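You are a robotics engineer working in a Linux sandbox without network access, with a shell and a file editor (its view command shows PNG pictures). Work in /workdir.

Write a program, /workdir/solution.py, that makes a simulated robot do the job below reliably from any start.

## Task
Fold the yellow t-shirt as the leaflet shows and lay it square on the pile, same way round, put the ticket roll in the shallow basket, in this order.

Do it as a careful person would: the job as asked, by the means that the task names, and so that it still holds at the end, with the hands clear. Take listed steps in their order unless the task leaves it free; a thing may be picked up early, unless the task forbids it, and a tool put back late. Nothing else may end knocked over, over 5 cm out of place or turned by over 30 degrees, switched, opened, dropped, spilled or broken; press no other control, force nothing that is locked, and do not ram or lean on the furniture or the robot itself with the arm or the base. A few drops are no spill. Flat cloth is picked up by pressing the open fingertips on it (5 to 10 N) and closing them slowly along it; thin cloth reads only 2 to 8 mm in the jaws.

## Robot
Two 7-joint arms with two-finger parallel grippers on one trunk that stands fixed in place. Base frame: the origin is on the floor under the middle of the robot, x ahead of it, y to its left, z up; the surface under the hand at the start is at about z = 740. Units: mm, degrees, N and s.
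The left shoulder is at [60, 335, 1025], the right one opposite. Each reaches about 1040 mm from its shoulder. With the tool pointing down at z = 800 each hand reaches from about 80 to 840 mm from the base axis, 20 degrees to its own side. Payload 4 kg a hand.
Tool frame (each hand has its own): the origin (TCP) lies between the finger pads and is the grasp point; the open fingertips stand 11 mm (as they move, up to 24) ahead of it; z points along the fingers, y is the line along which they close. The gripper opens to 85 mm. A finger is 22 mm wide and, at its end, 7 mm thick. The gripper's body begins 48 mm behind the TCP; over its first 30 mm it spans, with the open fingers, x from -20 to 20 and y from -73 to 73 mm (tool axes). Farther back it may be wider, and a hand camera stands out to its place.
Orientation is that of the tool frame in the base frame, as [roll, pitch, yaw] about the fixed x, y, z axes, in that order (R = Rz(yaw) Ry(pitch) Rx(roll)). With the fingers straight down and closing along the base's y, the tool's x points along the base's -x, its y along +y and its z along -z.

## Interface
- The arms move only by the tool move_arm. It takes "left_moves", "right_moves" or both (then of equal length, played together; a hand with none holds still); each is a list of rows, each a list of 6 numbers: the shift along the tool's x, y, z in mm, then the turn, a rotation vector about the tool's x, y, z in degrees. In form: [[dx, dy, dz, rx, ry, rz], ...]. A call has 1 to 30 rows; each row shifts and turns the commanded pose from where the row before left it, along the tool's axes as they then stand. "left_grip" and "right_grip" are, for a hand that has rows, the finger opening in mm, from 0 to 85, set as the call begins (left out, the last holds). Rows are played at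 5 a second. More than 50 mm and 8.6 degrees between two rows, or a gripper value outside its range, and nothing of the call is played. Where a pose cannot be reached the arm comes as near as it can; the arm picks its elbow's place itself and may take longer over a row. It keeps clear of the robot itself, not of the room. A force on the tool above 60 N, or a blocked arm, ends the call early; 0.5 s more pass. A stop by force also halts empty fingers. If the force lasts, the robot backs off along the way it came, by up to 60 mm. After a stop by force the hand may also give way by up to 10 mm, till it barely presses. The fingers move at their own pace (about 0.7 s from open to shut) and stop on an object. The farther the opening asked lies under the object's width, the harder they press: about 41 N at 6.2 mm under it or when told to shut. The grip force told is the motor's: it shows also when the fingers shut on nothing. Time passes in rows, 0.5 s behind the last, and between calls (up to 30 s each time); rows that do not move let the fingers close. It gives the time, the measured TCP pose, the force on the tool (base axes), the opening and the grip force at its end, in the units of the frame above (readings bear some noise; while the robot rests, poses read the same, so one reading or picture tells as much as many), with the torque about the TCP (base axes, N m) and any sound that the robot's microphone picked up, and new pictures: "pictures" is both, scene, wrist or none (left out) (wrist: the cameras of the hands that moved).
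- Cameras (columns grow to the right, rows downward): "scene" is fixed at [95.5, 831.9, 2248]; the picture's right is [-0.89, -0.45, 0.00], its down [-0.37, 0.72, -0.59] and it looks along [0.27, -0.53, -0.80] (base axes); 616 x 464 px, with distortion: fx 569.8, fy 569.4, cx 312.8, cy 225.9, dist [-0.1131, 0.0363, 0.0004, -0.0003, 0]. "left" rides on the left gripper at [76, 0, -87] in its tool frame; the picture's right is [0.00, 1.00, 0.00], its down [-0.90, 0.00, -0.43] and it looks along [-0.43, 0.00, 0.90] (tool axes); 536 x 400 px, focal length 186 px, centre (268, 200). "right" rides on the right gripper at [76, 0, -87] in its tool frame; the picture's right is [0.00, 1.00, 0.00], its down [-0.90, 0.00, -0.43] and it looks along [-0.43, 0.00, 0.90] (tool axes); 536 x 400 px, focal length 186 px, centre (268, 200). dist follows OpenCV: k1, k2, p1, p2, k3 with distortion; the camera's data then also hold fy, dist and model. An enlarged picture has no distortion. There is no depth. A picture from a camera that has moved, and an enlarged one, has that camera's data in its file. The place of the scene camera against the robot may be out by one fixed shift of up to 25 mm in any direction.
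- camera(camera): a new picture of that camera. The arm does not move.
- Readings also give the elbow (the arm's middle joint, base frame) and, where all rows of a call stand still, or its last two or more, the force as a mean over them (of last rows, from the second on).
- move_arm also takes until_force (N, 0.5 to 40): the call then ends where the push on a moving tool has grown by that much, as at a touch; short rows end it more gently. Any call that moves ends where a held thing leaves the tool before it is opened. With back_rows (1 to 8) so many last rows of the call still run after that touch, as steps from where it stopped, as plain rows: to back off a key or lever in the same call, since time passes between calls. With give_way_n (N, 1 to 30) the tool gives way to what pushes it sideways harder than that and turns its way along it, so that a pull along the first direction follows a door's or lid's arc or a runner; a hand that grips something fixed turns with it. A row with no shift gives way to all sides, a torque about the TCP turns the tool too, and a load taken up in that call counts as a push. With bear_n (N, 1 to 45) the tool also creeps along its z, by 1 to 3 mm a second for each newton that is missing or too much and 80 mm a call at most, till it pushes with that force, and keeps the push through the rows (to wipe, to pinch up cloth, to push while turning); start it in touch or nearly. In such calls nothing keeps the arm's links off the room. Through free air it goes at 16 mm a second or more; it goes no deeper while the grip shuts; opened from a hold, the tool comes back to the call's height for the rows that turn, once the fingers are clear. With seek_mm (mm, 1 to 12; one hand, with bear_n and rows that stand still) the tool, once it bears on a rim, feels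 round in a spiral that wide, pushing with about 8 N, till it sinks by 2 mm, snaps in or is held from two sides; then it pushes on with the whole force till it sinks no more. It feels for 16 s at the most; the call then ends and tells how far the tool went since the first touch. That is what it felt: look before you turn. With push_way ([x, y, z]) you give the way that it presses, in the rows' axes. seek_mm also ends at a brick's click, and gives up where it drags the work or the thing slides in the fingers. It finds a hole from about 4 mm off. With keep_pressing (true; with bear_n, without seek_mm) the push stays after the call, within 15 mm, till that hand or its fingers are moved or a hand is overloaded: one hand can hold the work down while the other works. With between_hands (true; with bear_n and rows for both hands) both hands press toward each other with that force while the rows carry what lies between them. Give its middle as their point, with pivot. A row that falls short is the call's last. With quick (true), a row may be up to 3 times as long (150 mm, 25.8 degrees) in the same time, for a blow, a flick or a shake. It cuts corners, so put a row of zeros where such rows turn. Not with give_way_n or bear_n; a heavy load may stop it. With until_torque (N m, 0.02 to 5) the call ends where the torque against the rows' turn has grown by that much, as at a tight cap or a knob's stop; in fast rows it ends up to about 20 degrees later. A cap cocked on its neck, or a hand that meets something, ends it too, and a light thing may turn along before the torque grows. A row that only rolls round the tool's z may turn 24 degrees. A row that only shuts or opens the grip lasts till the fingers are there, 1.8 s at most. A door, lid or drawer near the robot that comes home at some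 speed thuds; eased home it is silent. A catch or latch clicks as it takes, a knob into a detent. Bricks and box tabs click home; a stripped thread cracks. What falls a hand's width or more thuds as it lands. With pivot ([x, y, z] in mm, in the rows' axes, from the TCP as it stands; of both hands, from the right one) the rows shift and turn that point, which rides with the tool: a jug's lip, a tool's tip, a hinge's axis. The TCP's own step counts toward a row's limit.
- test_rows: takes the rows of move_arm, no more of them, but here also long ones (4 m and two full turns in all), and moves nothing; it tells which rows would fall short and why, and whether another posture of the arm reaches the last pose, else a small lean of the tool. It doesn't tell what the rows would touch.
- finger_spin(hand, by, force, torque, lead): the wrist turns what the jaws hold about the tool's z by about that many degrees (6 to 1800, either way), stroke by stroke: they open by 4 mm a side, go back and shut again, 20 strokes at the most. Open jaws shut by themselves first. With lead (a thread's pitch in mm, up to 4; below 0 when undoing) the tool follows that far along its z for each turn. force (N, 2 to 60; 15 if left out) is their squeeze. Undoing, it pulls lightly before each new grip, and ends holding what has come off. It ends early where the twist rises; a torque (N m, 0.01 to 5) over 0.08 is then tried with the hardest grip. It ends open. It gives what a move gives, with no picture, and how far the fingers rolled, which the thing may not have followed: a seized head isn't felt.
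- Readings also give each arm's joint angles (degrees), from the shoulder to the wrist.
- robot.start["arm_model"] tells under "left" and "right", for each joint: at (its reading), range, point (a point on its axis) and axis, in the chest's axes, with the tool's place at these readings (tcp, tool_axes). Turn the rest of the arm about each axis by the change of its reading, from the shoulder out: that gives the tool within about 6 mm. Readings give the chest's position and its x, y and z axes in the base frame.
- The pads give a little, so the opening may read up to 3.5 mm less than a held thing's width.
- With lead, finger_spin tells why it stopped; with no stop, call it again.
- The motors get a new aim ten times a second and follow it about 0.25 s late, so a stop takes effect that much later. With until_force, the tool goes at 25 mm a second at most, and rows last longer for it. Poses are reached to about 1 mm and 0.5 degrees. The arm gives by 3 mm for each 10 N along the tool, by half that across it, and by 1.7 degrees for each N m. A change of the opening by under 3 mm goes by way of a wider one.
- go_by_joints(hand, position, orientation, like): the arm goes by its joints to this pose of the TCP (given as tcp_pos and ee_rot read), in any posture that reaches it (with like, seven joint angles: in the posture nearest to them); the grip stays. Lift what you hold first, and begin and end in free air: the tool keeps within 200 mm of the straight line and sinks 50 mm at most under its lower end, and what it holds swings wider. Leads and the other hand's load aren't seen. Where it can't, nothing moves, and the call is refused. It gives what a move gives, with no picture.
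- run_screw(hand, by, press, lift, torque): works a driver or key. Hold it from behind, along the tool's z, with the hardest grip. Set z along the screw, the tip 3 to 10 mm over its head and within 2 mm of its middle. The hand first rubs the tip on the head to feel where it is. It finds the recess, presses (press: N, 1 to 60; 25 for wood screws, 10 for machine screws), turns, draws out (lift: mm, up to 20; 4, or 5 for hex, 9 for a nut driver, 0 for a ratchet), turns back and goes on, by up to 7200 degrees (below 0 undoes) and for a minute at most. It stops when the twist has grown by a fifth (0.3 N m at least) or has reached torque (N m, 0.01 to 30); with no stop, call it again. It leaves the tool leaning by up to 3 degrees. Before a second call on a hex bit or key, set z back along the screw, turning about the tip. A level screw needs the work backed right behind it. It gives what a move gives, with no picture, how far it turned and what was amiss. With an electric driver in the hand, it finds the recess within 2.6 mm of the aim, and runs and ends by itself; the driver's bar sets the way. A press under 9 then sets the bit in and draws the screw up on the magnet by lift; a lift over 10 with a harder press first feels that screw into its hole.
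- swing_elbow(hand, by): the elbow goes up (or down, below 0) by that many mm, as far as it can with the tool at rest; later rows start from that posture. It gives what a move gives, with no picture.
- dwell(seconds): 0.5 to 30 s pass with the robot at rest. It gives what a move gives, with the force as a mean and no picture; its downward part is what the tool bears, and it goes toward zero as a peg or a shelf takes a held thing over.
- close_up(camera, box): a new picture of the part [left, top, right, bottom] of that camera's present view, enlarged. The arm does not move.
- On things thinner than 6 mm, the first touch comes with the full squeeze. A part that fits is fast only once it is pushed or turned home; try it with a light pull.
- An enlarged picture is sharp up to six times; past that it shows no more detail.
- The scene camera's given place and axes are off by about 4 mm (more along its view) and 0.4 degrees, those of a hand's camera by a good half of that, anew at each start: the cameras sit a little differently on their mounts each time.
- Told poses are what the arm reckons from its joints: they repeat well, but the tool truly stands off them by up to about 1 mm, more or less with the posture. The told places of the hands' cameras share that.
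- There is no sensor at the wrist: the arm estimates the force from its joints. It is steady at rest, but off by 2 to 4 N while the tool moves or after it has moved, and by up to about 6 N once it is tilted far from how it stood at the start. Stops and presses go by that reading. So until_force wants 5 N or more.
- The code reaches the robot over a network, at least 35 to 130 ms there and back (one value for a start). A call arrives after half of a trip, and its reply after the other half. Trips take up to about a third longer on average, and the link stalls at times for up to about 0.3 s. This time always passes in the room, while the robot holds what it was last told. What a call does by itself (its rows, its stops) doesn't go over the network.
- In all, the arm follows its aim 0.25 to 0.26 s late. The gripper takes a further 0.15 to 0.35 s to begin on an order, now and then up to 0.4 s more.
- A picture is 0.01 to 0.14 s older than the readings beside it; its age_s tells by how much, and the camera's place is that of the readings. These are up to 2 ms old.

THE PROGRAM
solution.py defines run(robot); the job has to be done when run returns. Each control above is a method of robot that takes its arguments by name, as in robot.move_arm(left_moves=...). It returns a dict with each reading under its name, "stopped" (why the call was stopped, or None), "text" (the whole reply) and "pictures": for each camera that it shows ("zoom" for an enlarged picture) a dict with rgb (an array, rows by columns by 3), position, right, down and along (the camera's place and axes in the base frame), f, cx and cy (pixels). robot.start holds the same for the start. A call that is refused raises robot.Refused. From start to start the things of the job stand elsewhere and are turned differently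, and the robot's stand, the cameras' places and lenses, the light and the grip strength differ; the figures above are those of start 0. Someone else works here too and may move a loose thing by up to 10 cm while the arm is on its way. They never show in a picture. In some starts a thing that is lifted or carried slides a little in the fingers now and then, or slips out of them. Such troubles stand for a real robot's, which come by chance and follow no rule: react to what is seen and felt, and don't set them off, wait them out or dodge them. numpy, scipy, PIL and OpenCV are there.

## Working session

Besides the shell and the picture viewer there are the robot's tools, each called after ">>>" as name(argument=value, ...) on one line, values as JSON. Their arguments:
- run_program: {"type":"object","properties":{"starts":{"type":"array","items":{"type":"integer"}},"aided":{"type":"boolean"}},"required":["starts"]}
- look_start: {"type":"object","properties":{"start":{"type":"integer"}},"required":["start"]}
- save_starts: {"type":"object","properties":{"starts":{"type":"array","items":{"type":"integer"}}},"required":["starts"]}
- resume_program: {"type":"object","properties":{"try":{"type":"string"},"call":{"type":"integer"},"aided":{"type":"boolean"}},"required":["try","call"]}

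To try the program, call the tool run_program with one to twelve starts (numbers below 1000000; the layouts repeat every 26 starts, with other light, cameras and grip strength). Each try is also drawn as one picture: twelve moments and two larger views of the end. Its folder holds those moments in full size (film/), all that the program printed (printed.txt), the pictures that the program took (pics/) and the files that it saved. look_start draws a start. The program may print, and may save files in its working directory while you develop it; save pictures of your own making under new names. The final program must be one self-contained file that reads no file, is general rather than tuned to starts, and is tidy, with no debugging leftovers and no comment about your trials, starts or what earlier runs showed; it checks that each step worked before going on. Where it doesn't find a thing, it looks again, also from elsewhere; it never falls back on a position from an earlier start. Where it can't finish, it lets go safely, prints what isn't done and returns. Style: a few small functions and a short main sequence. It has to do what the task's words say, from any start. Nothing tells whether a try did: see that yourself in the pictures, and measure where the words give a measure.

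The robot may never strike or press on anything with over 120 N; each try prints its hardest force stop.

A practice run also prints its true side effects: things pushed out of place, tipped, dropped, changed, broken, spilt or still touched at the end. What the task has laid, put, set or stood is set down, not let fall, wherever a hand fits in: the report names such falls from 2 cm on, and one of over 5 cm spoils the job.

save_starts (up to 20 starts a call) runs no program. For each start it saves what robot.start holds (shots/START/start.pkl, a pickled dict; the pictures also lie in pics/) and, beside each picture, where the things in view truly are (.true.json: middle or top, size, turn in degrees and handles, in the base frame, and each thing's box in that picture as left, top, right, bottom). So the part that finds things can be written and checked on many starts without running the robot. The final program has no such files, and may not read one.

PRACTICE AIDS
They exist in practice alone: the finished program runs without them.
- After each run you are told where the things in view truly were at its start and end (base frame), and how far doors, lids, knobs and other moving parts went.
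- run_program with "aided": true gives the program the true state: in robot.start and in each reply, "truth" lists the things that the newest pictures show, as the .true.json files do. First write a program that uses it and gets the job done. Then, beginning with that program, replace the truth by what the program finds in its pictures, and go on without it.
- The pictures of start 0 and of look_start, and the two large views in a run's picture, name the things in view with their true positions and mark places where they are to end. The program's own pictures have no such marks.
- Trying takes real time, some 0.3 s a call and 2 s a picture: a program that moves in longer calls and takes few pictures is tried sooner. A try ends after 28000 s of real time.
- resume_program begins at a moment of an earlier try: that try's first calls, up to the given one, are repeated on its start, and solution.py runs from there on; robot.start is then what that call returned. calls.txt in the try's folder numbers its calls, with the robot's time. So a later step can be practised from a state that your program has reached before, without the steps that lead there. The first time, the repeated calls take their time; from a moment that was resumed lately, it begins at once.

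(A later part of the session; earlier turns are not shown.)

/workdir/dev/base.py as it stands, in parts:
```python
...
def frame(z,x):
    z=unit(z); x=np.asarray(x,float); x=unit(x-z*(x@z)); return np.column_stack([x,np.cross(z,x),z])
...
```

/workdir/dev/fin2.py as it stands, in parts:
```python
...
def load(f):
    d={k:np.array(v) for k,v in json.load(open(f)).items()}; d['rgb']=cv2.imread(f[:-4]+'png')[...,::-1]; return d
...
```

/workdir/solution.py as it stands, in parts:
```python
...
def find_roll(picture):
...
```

View /workdir/pics/s139.png

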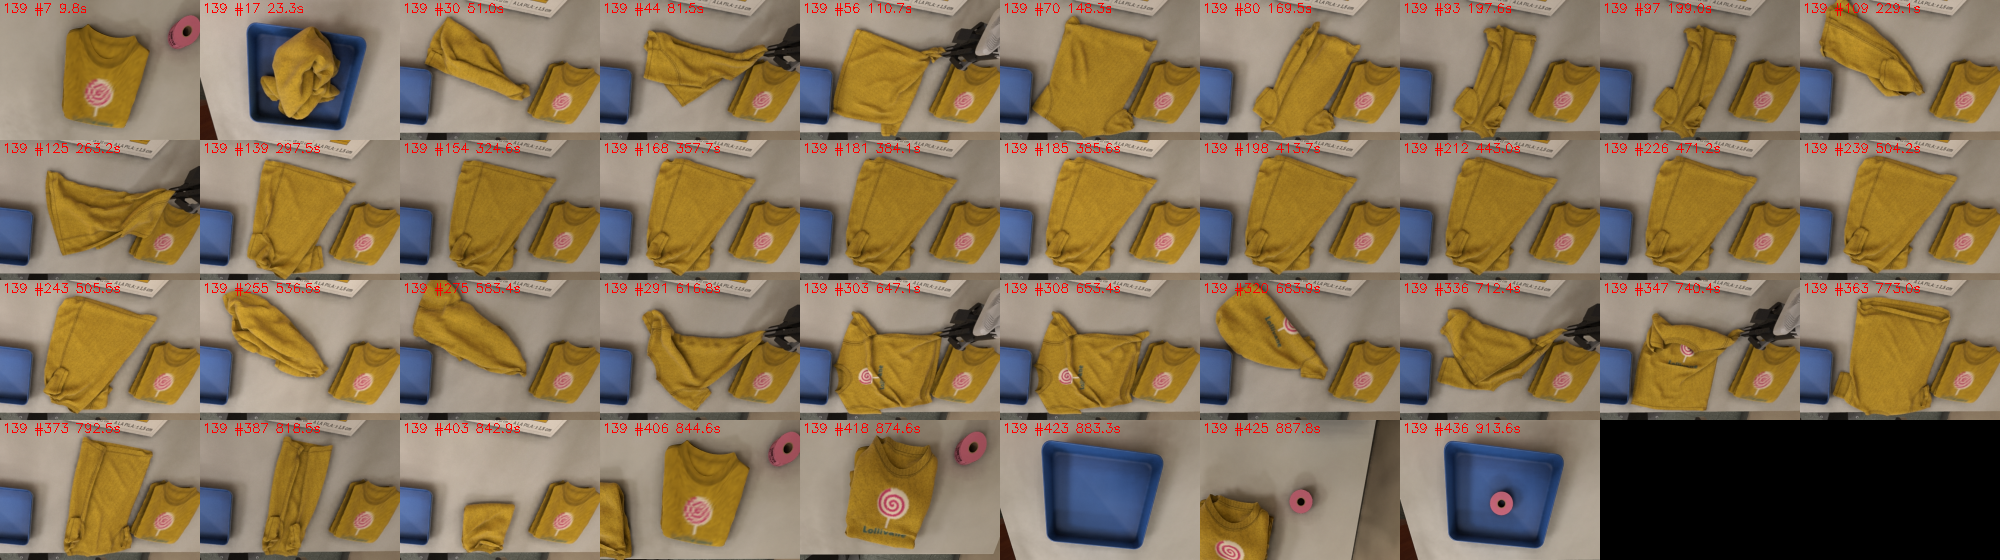

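View /workdir/pics/s145.png

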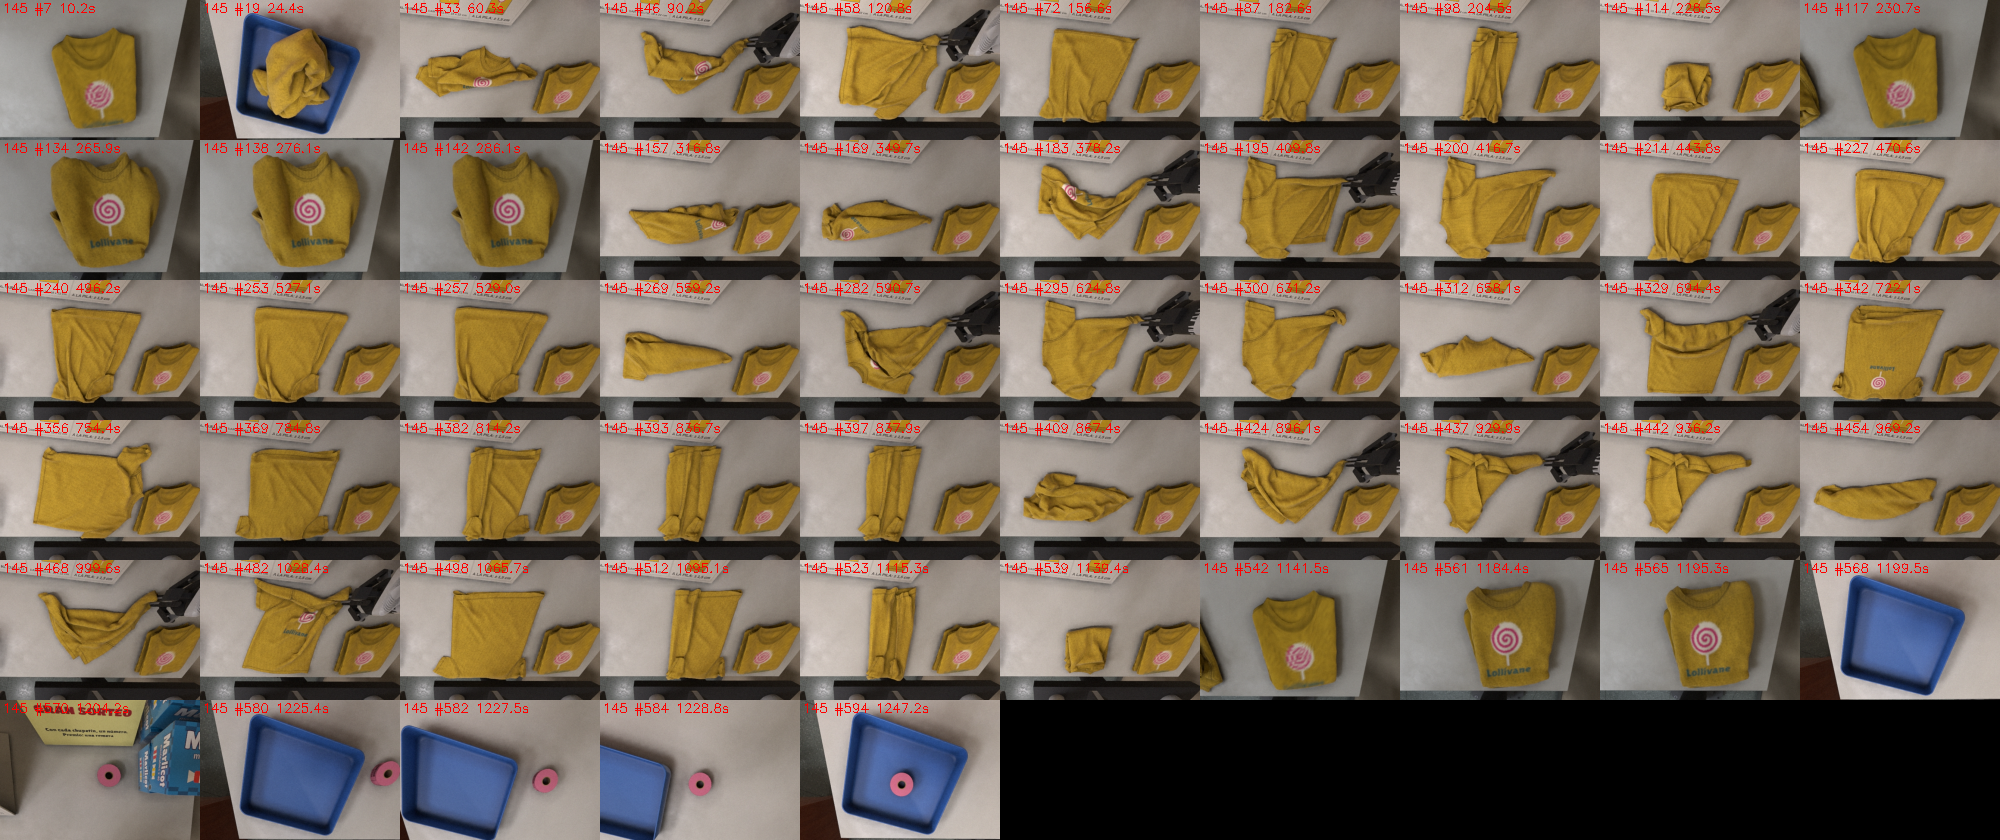

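View /workdir/pics/srest1.png

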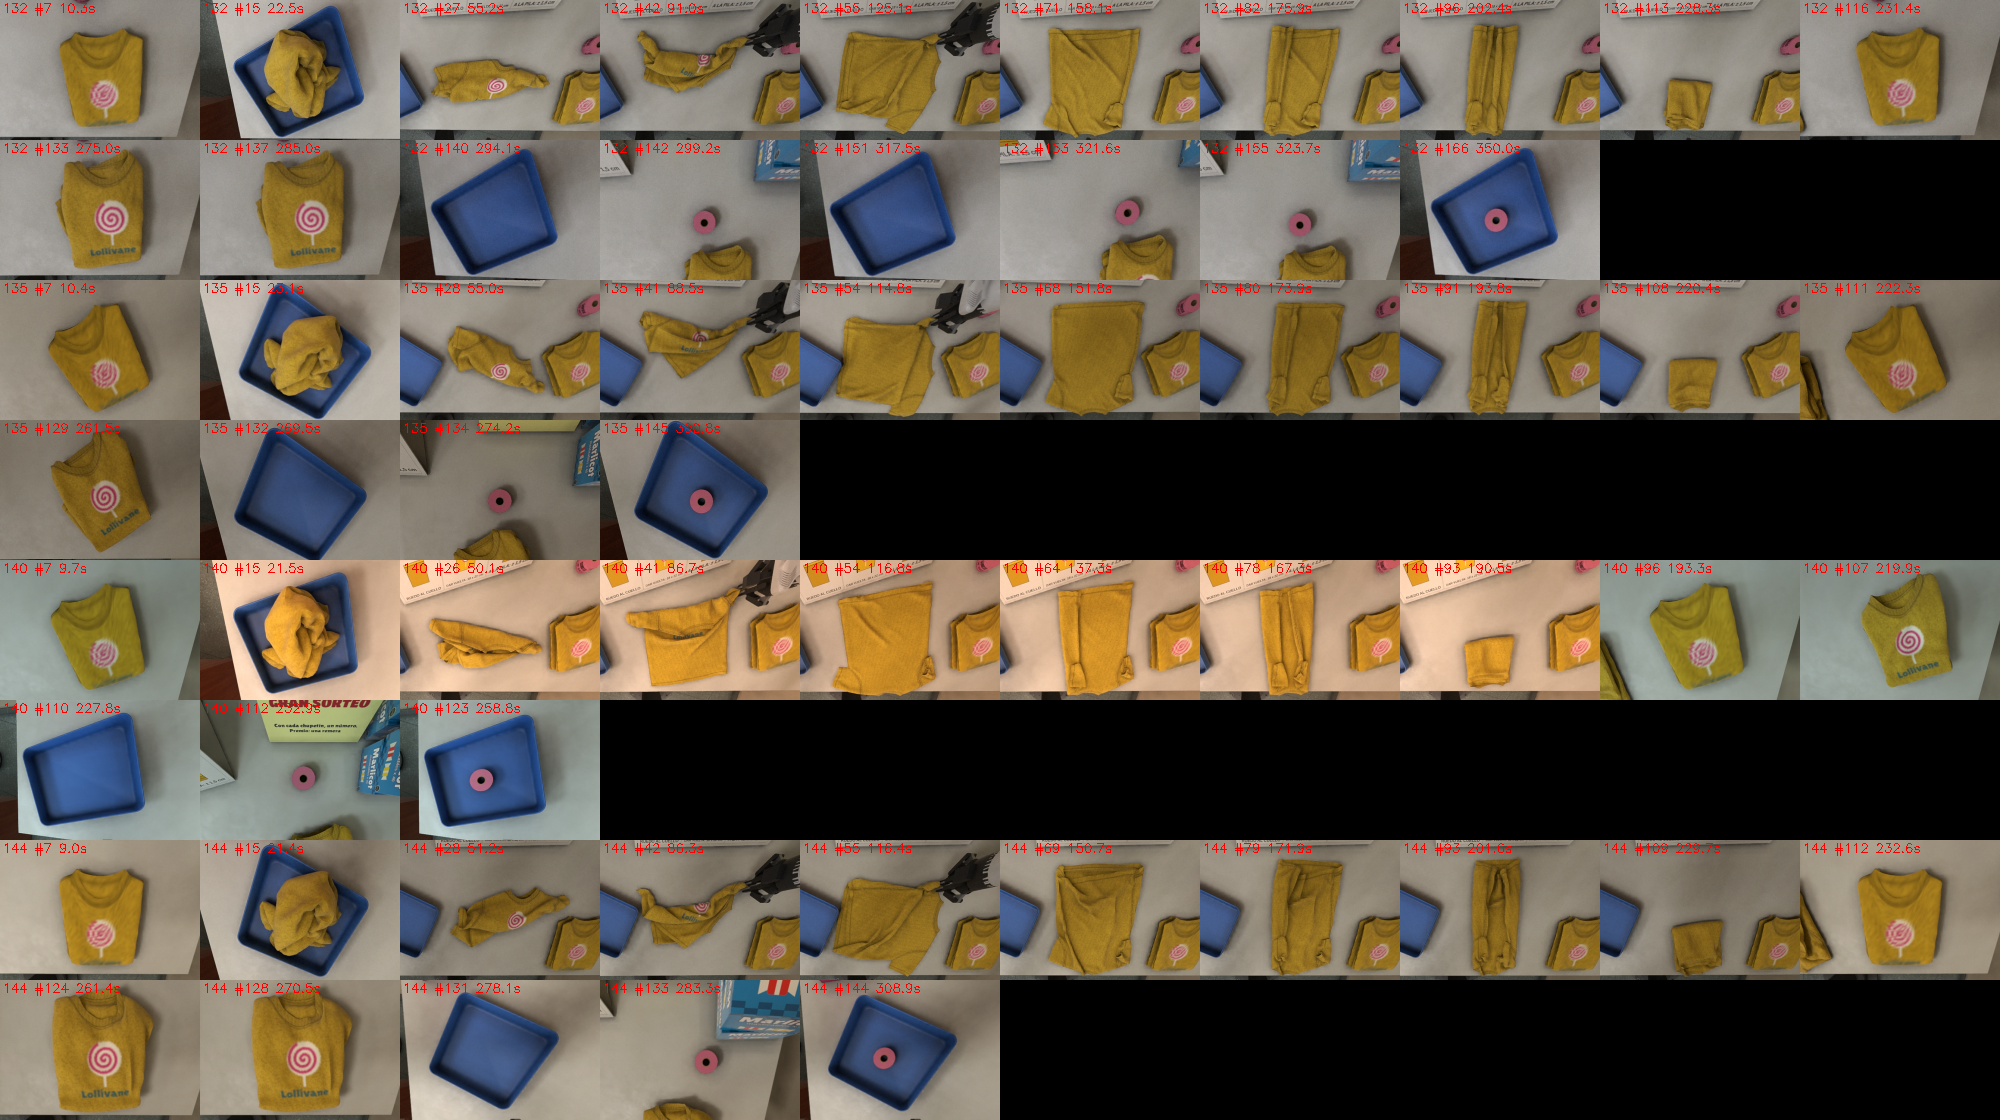

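View /workdir/pics/srest2.png

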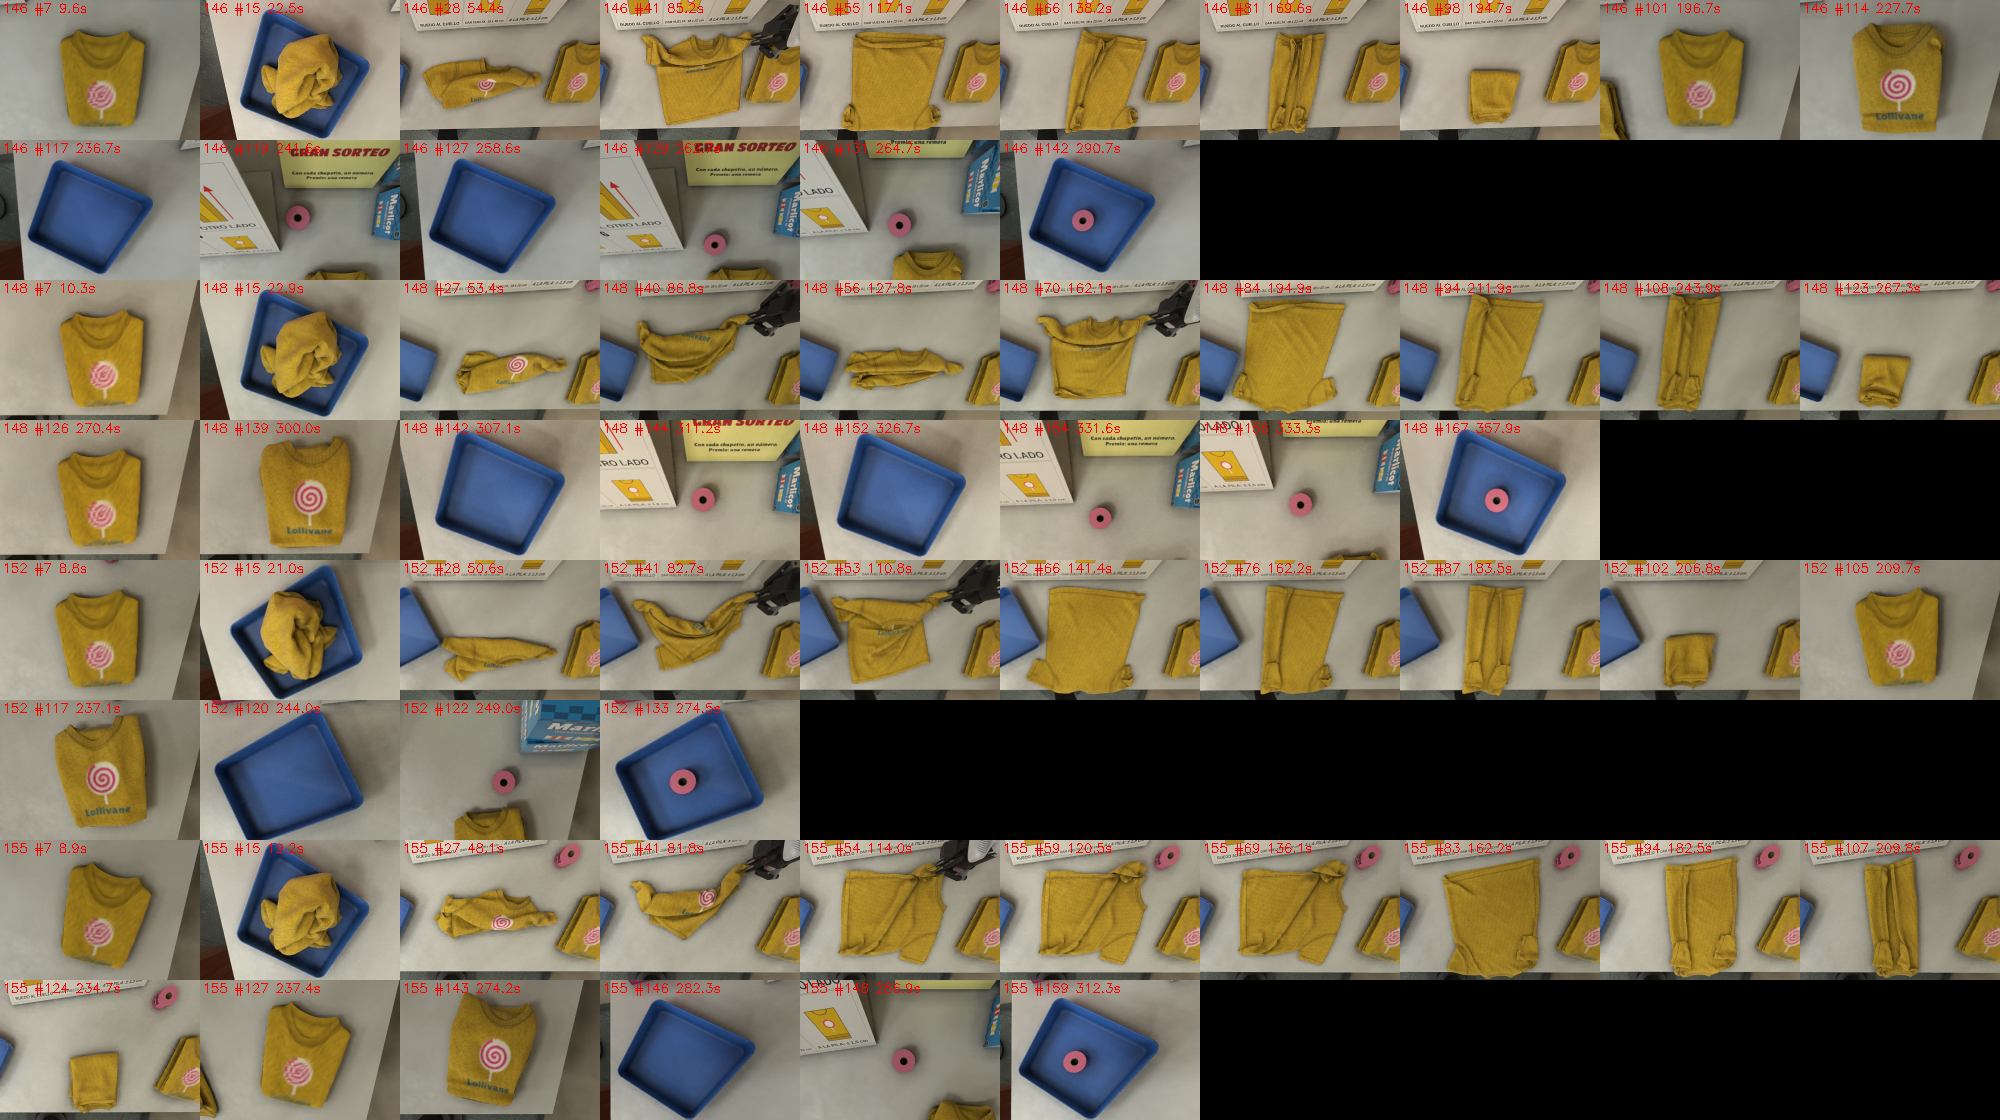

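```bash
cd /workdir && cat > /tmp/t.py <<'EOF'
import sys; sys.path.insert(0,'/workdir/dev')
from fin2 import *
for r,a,b,c in [(132,142,151,155),(145,570,580,584),(146,119,127,131),(148,144,152,156)]:
    r=f'runs/042_start{r}'; fs=sorted(glob.glob(r+'/pics/*zoom.json')); L=[l.split() for l in open(r+'/calls.txt')]; z={int(l[0]):f for l,f in zip([l for l in L if 'close_up' in l],fs)}
    t={int(l[0]):float(l[1]) for l in L}
    print(r,find_roll(load(z[a])).frame[:2],'->',find_roll(load(z[c])).frame[:2],[round(t[i]-t[i-1],1) for i in range(a+1,b+1)])
EOF
python3 /tmp/t.py; cmp solution.py /tmp/solution_042.py && cmp solution.py runs/042_start132/solution.py && echo same; grep -n "open(\|import \|print(\|  # " solution.py | cut -c1-170; tail -22 solution.py
```

```text
runs/042_start132 [ 637. -509.] -> [ 632. -513.] [3.1, 2.0, 1.6, 2.0, 1.8, 1.3, 1.6, 4.8, 0.1]
runs/042_start145 [723. -52.] -> [429. 522.] [2.8, 2.0, 1.5, 6.6, 2.8, 1.9, 1.3, 0.7, 1.6, 0.0]
runs/042_start146 [ 775. -384.] -> [ 703. -417.] [3.8, 2.0, 2.0, 1.9, 1.4, 1.6, 4.1, 0.2]
runs/042_start148 [ 757. -443.] -> [ 701. -443.] [2.3, 2.0, 1.8, 1.8, 1.2, 1.6, 4.7, 0.1]
same
7:from contextlib import suppress
8:from itertools import combinations, product
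9:from types import SimpleNamespace
11:import cv2
12:import numpy as np
13:from scipy.ndimage import uniform_filter1d
14:from scipy.spatial.distance import cdist
15:from scipy.spatial.transform import Rotation
72:OFF_TRUNK = 150  # how far an elbow in line with the hand is to stay from the robot's axis
76:GIRTH = np.array([22, 50, 55, 48, 48, 48, 30, 38, 45, 45, 45, 52, 50, 50, 50])  # the arm's radius at the points of arm_shape
277:FINGERS_IN_VIEW = 0.13  # the slope below the line of sight at which the fingers come into the picture
360:ICON_HEIGHT, ICON_PITCH, ICON_TO_FOOT = 68, 133, 44  # the lower row of drawings on the leaflet
373:def find_print(view, cloth):
387:            box.frame[2] += 180 * (find_print(view, blob)[1] @ heading(box.frame[2]) <= 0)
438:HEM_AMISS = 7.0  # how far an edge may differ from a hem and still count as one
536:def lies_open(seen, body):
654:THINNEST, THICKEST = 0.4, 14  # what cloth reads in the jaws
769:WIDEST, HEM_SPAN = 490, 284  # how far the hands go apart: with any two ends, with the corners of the hem
770:HANGING, SHALLOW = 430, 360  # how high the shirt is held, and how far it is drawn onto the table to be looked at
771:NEARLY_OPEN = 105000  # mm² that the shirt covers
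901:        if not seen.face_up and abs(wrap(seen.hem or 0)) < 40 and lies_open(seen, body):
909:HEM_GAP = 46  # between the hem's corners once both sides are folded in
911:SETTLING = 1.5  # seconds for the hanging shirt to stop swinging
912:DESCENT = [(-114, 9, 230), (-86, 9, 154), (15, 4, 54), (82, 0, 14)]  # of the hands, in the pile's frame and over its top
913:PRINT_PLAY = 9  # how far the print may lie to one side at the first laying
914:COLLAR_PLACE, COLLAR_PLAY = (-72, 0), 27  # in the pile's frame
1063:    sweet, stick = find_print(view, cloth)
1199:        print(f"Not done: {' and '.join(undone)} ({trouble}).")
        if carrier == hand:
            move_roll(arms, site, hand, *poses)
    raise Trouble("the ticket roll could not be put in the basket")


# ---------------------------------------------------------------- the job

def run(robot):
    arms, site = Arms(robot), None
    undone = ["the shirt is not folded on the pile", "the ticket roll is not in the basket"]
    try:
        site = Site(arms)
        take_from_basket(arms, site)
        fold_and_stack(arms, site)
        undone.pop(0)
        put_roll_away(arms, site)
    except (Trouble, robot.Refused) as trouble:
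        print(f"Not done: {' and '.join(undone)} ({trouble}).")
        with suppress(Trouble, robot.Refused):
            if site:
                lower(arms, site)
            arms.stand({hand: hover(hand, (470, 335 * SIDE[hand]))[hand] for hand in HANDS})
```

View /workdir/runs/042_start145/film.png

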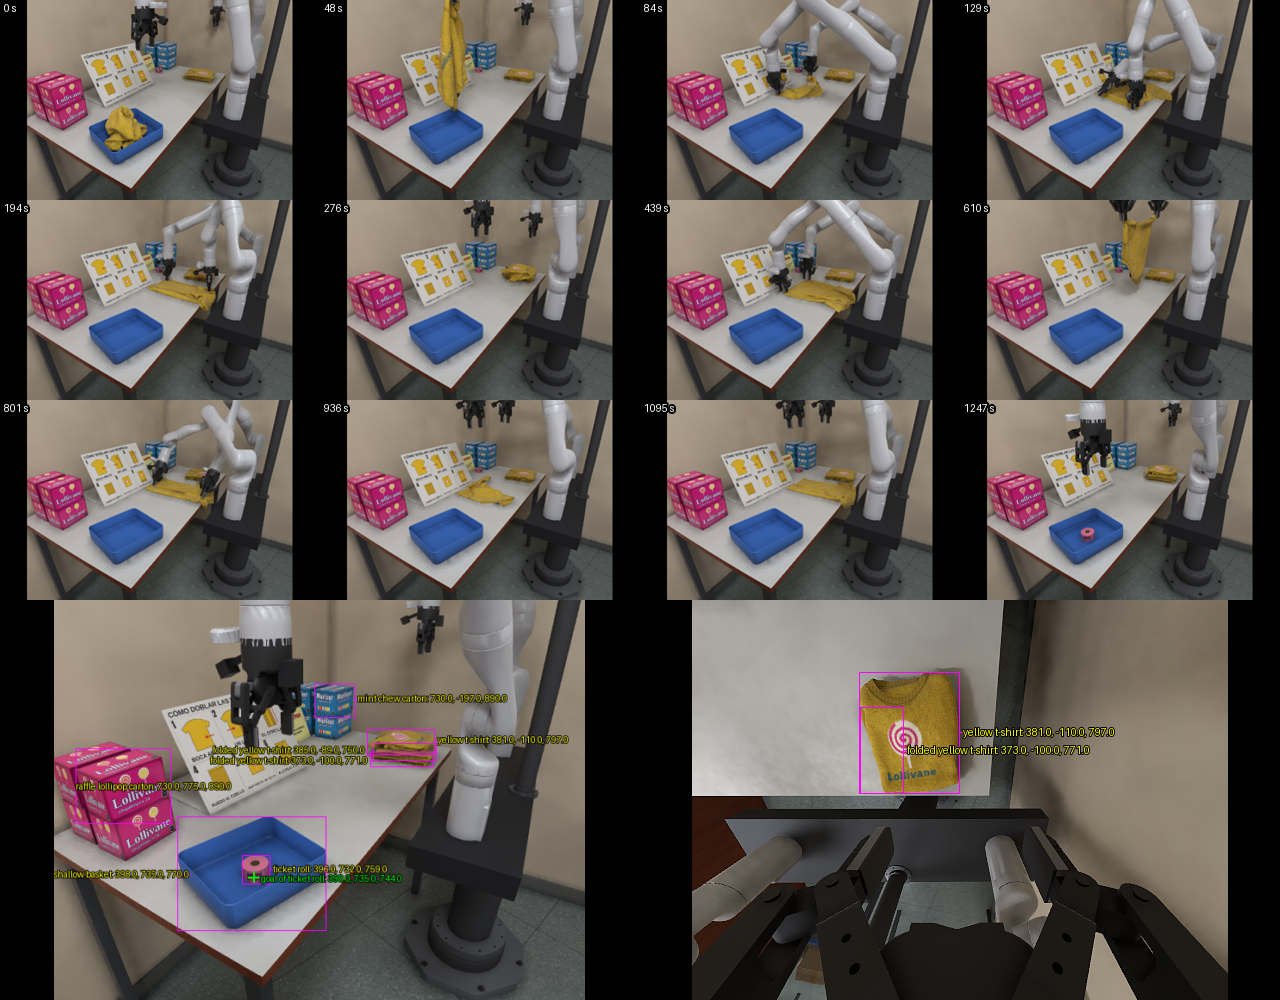

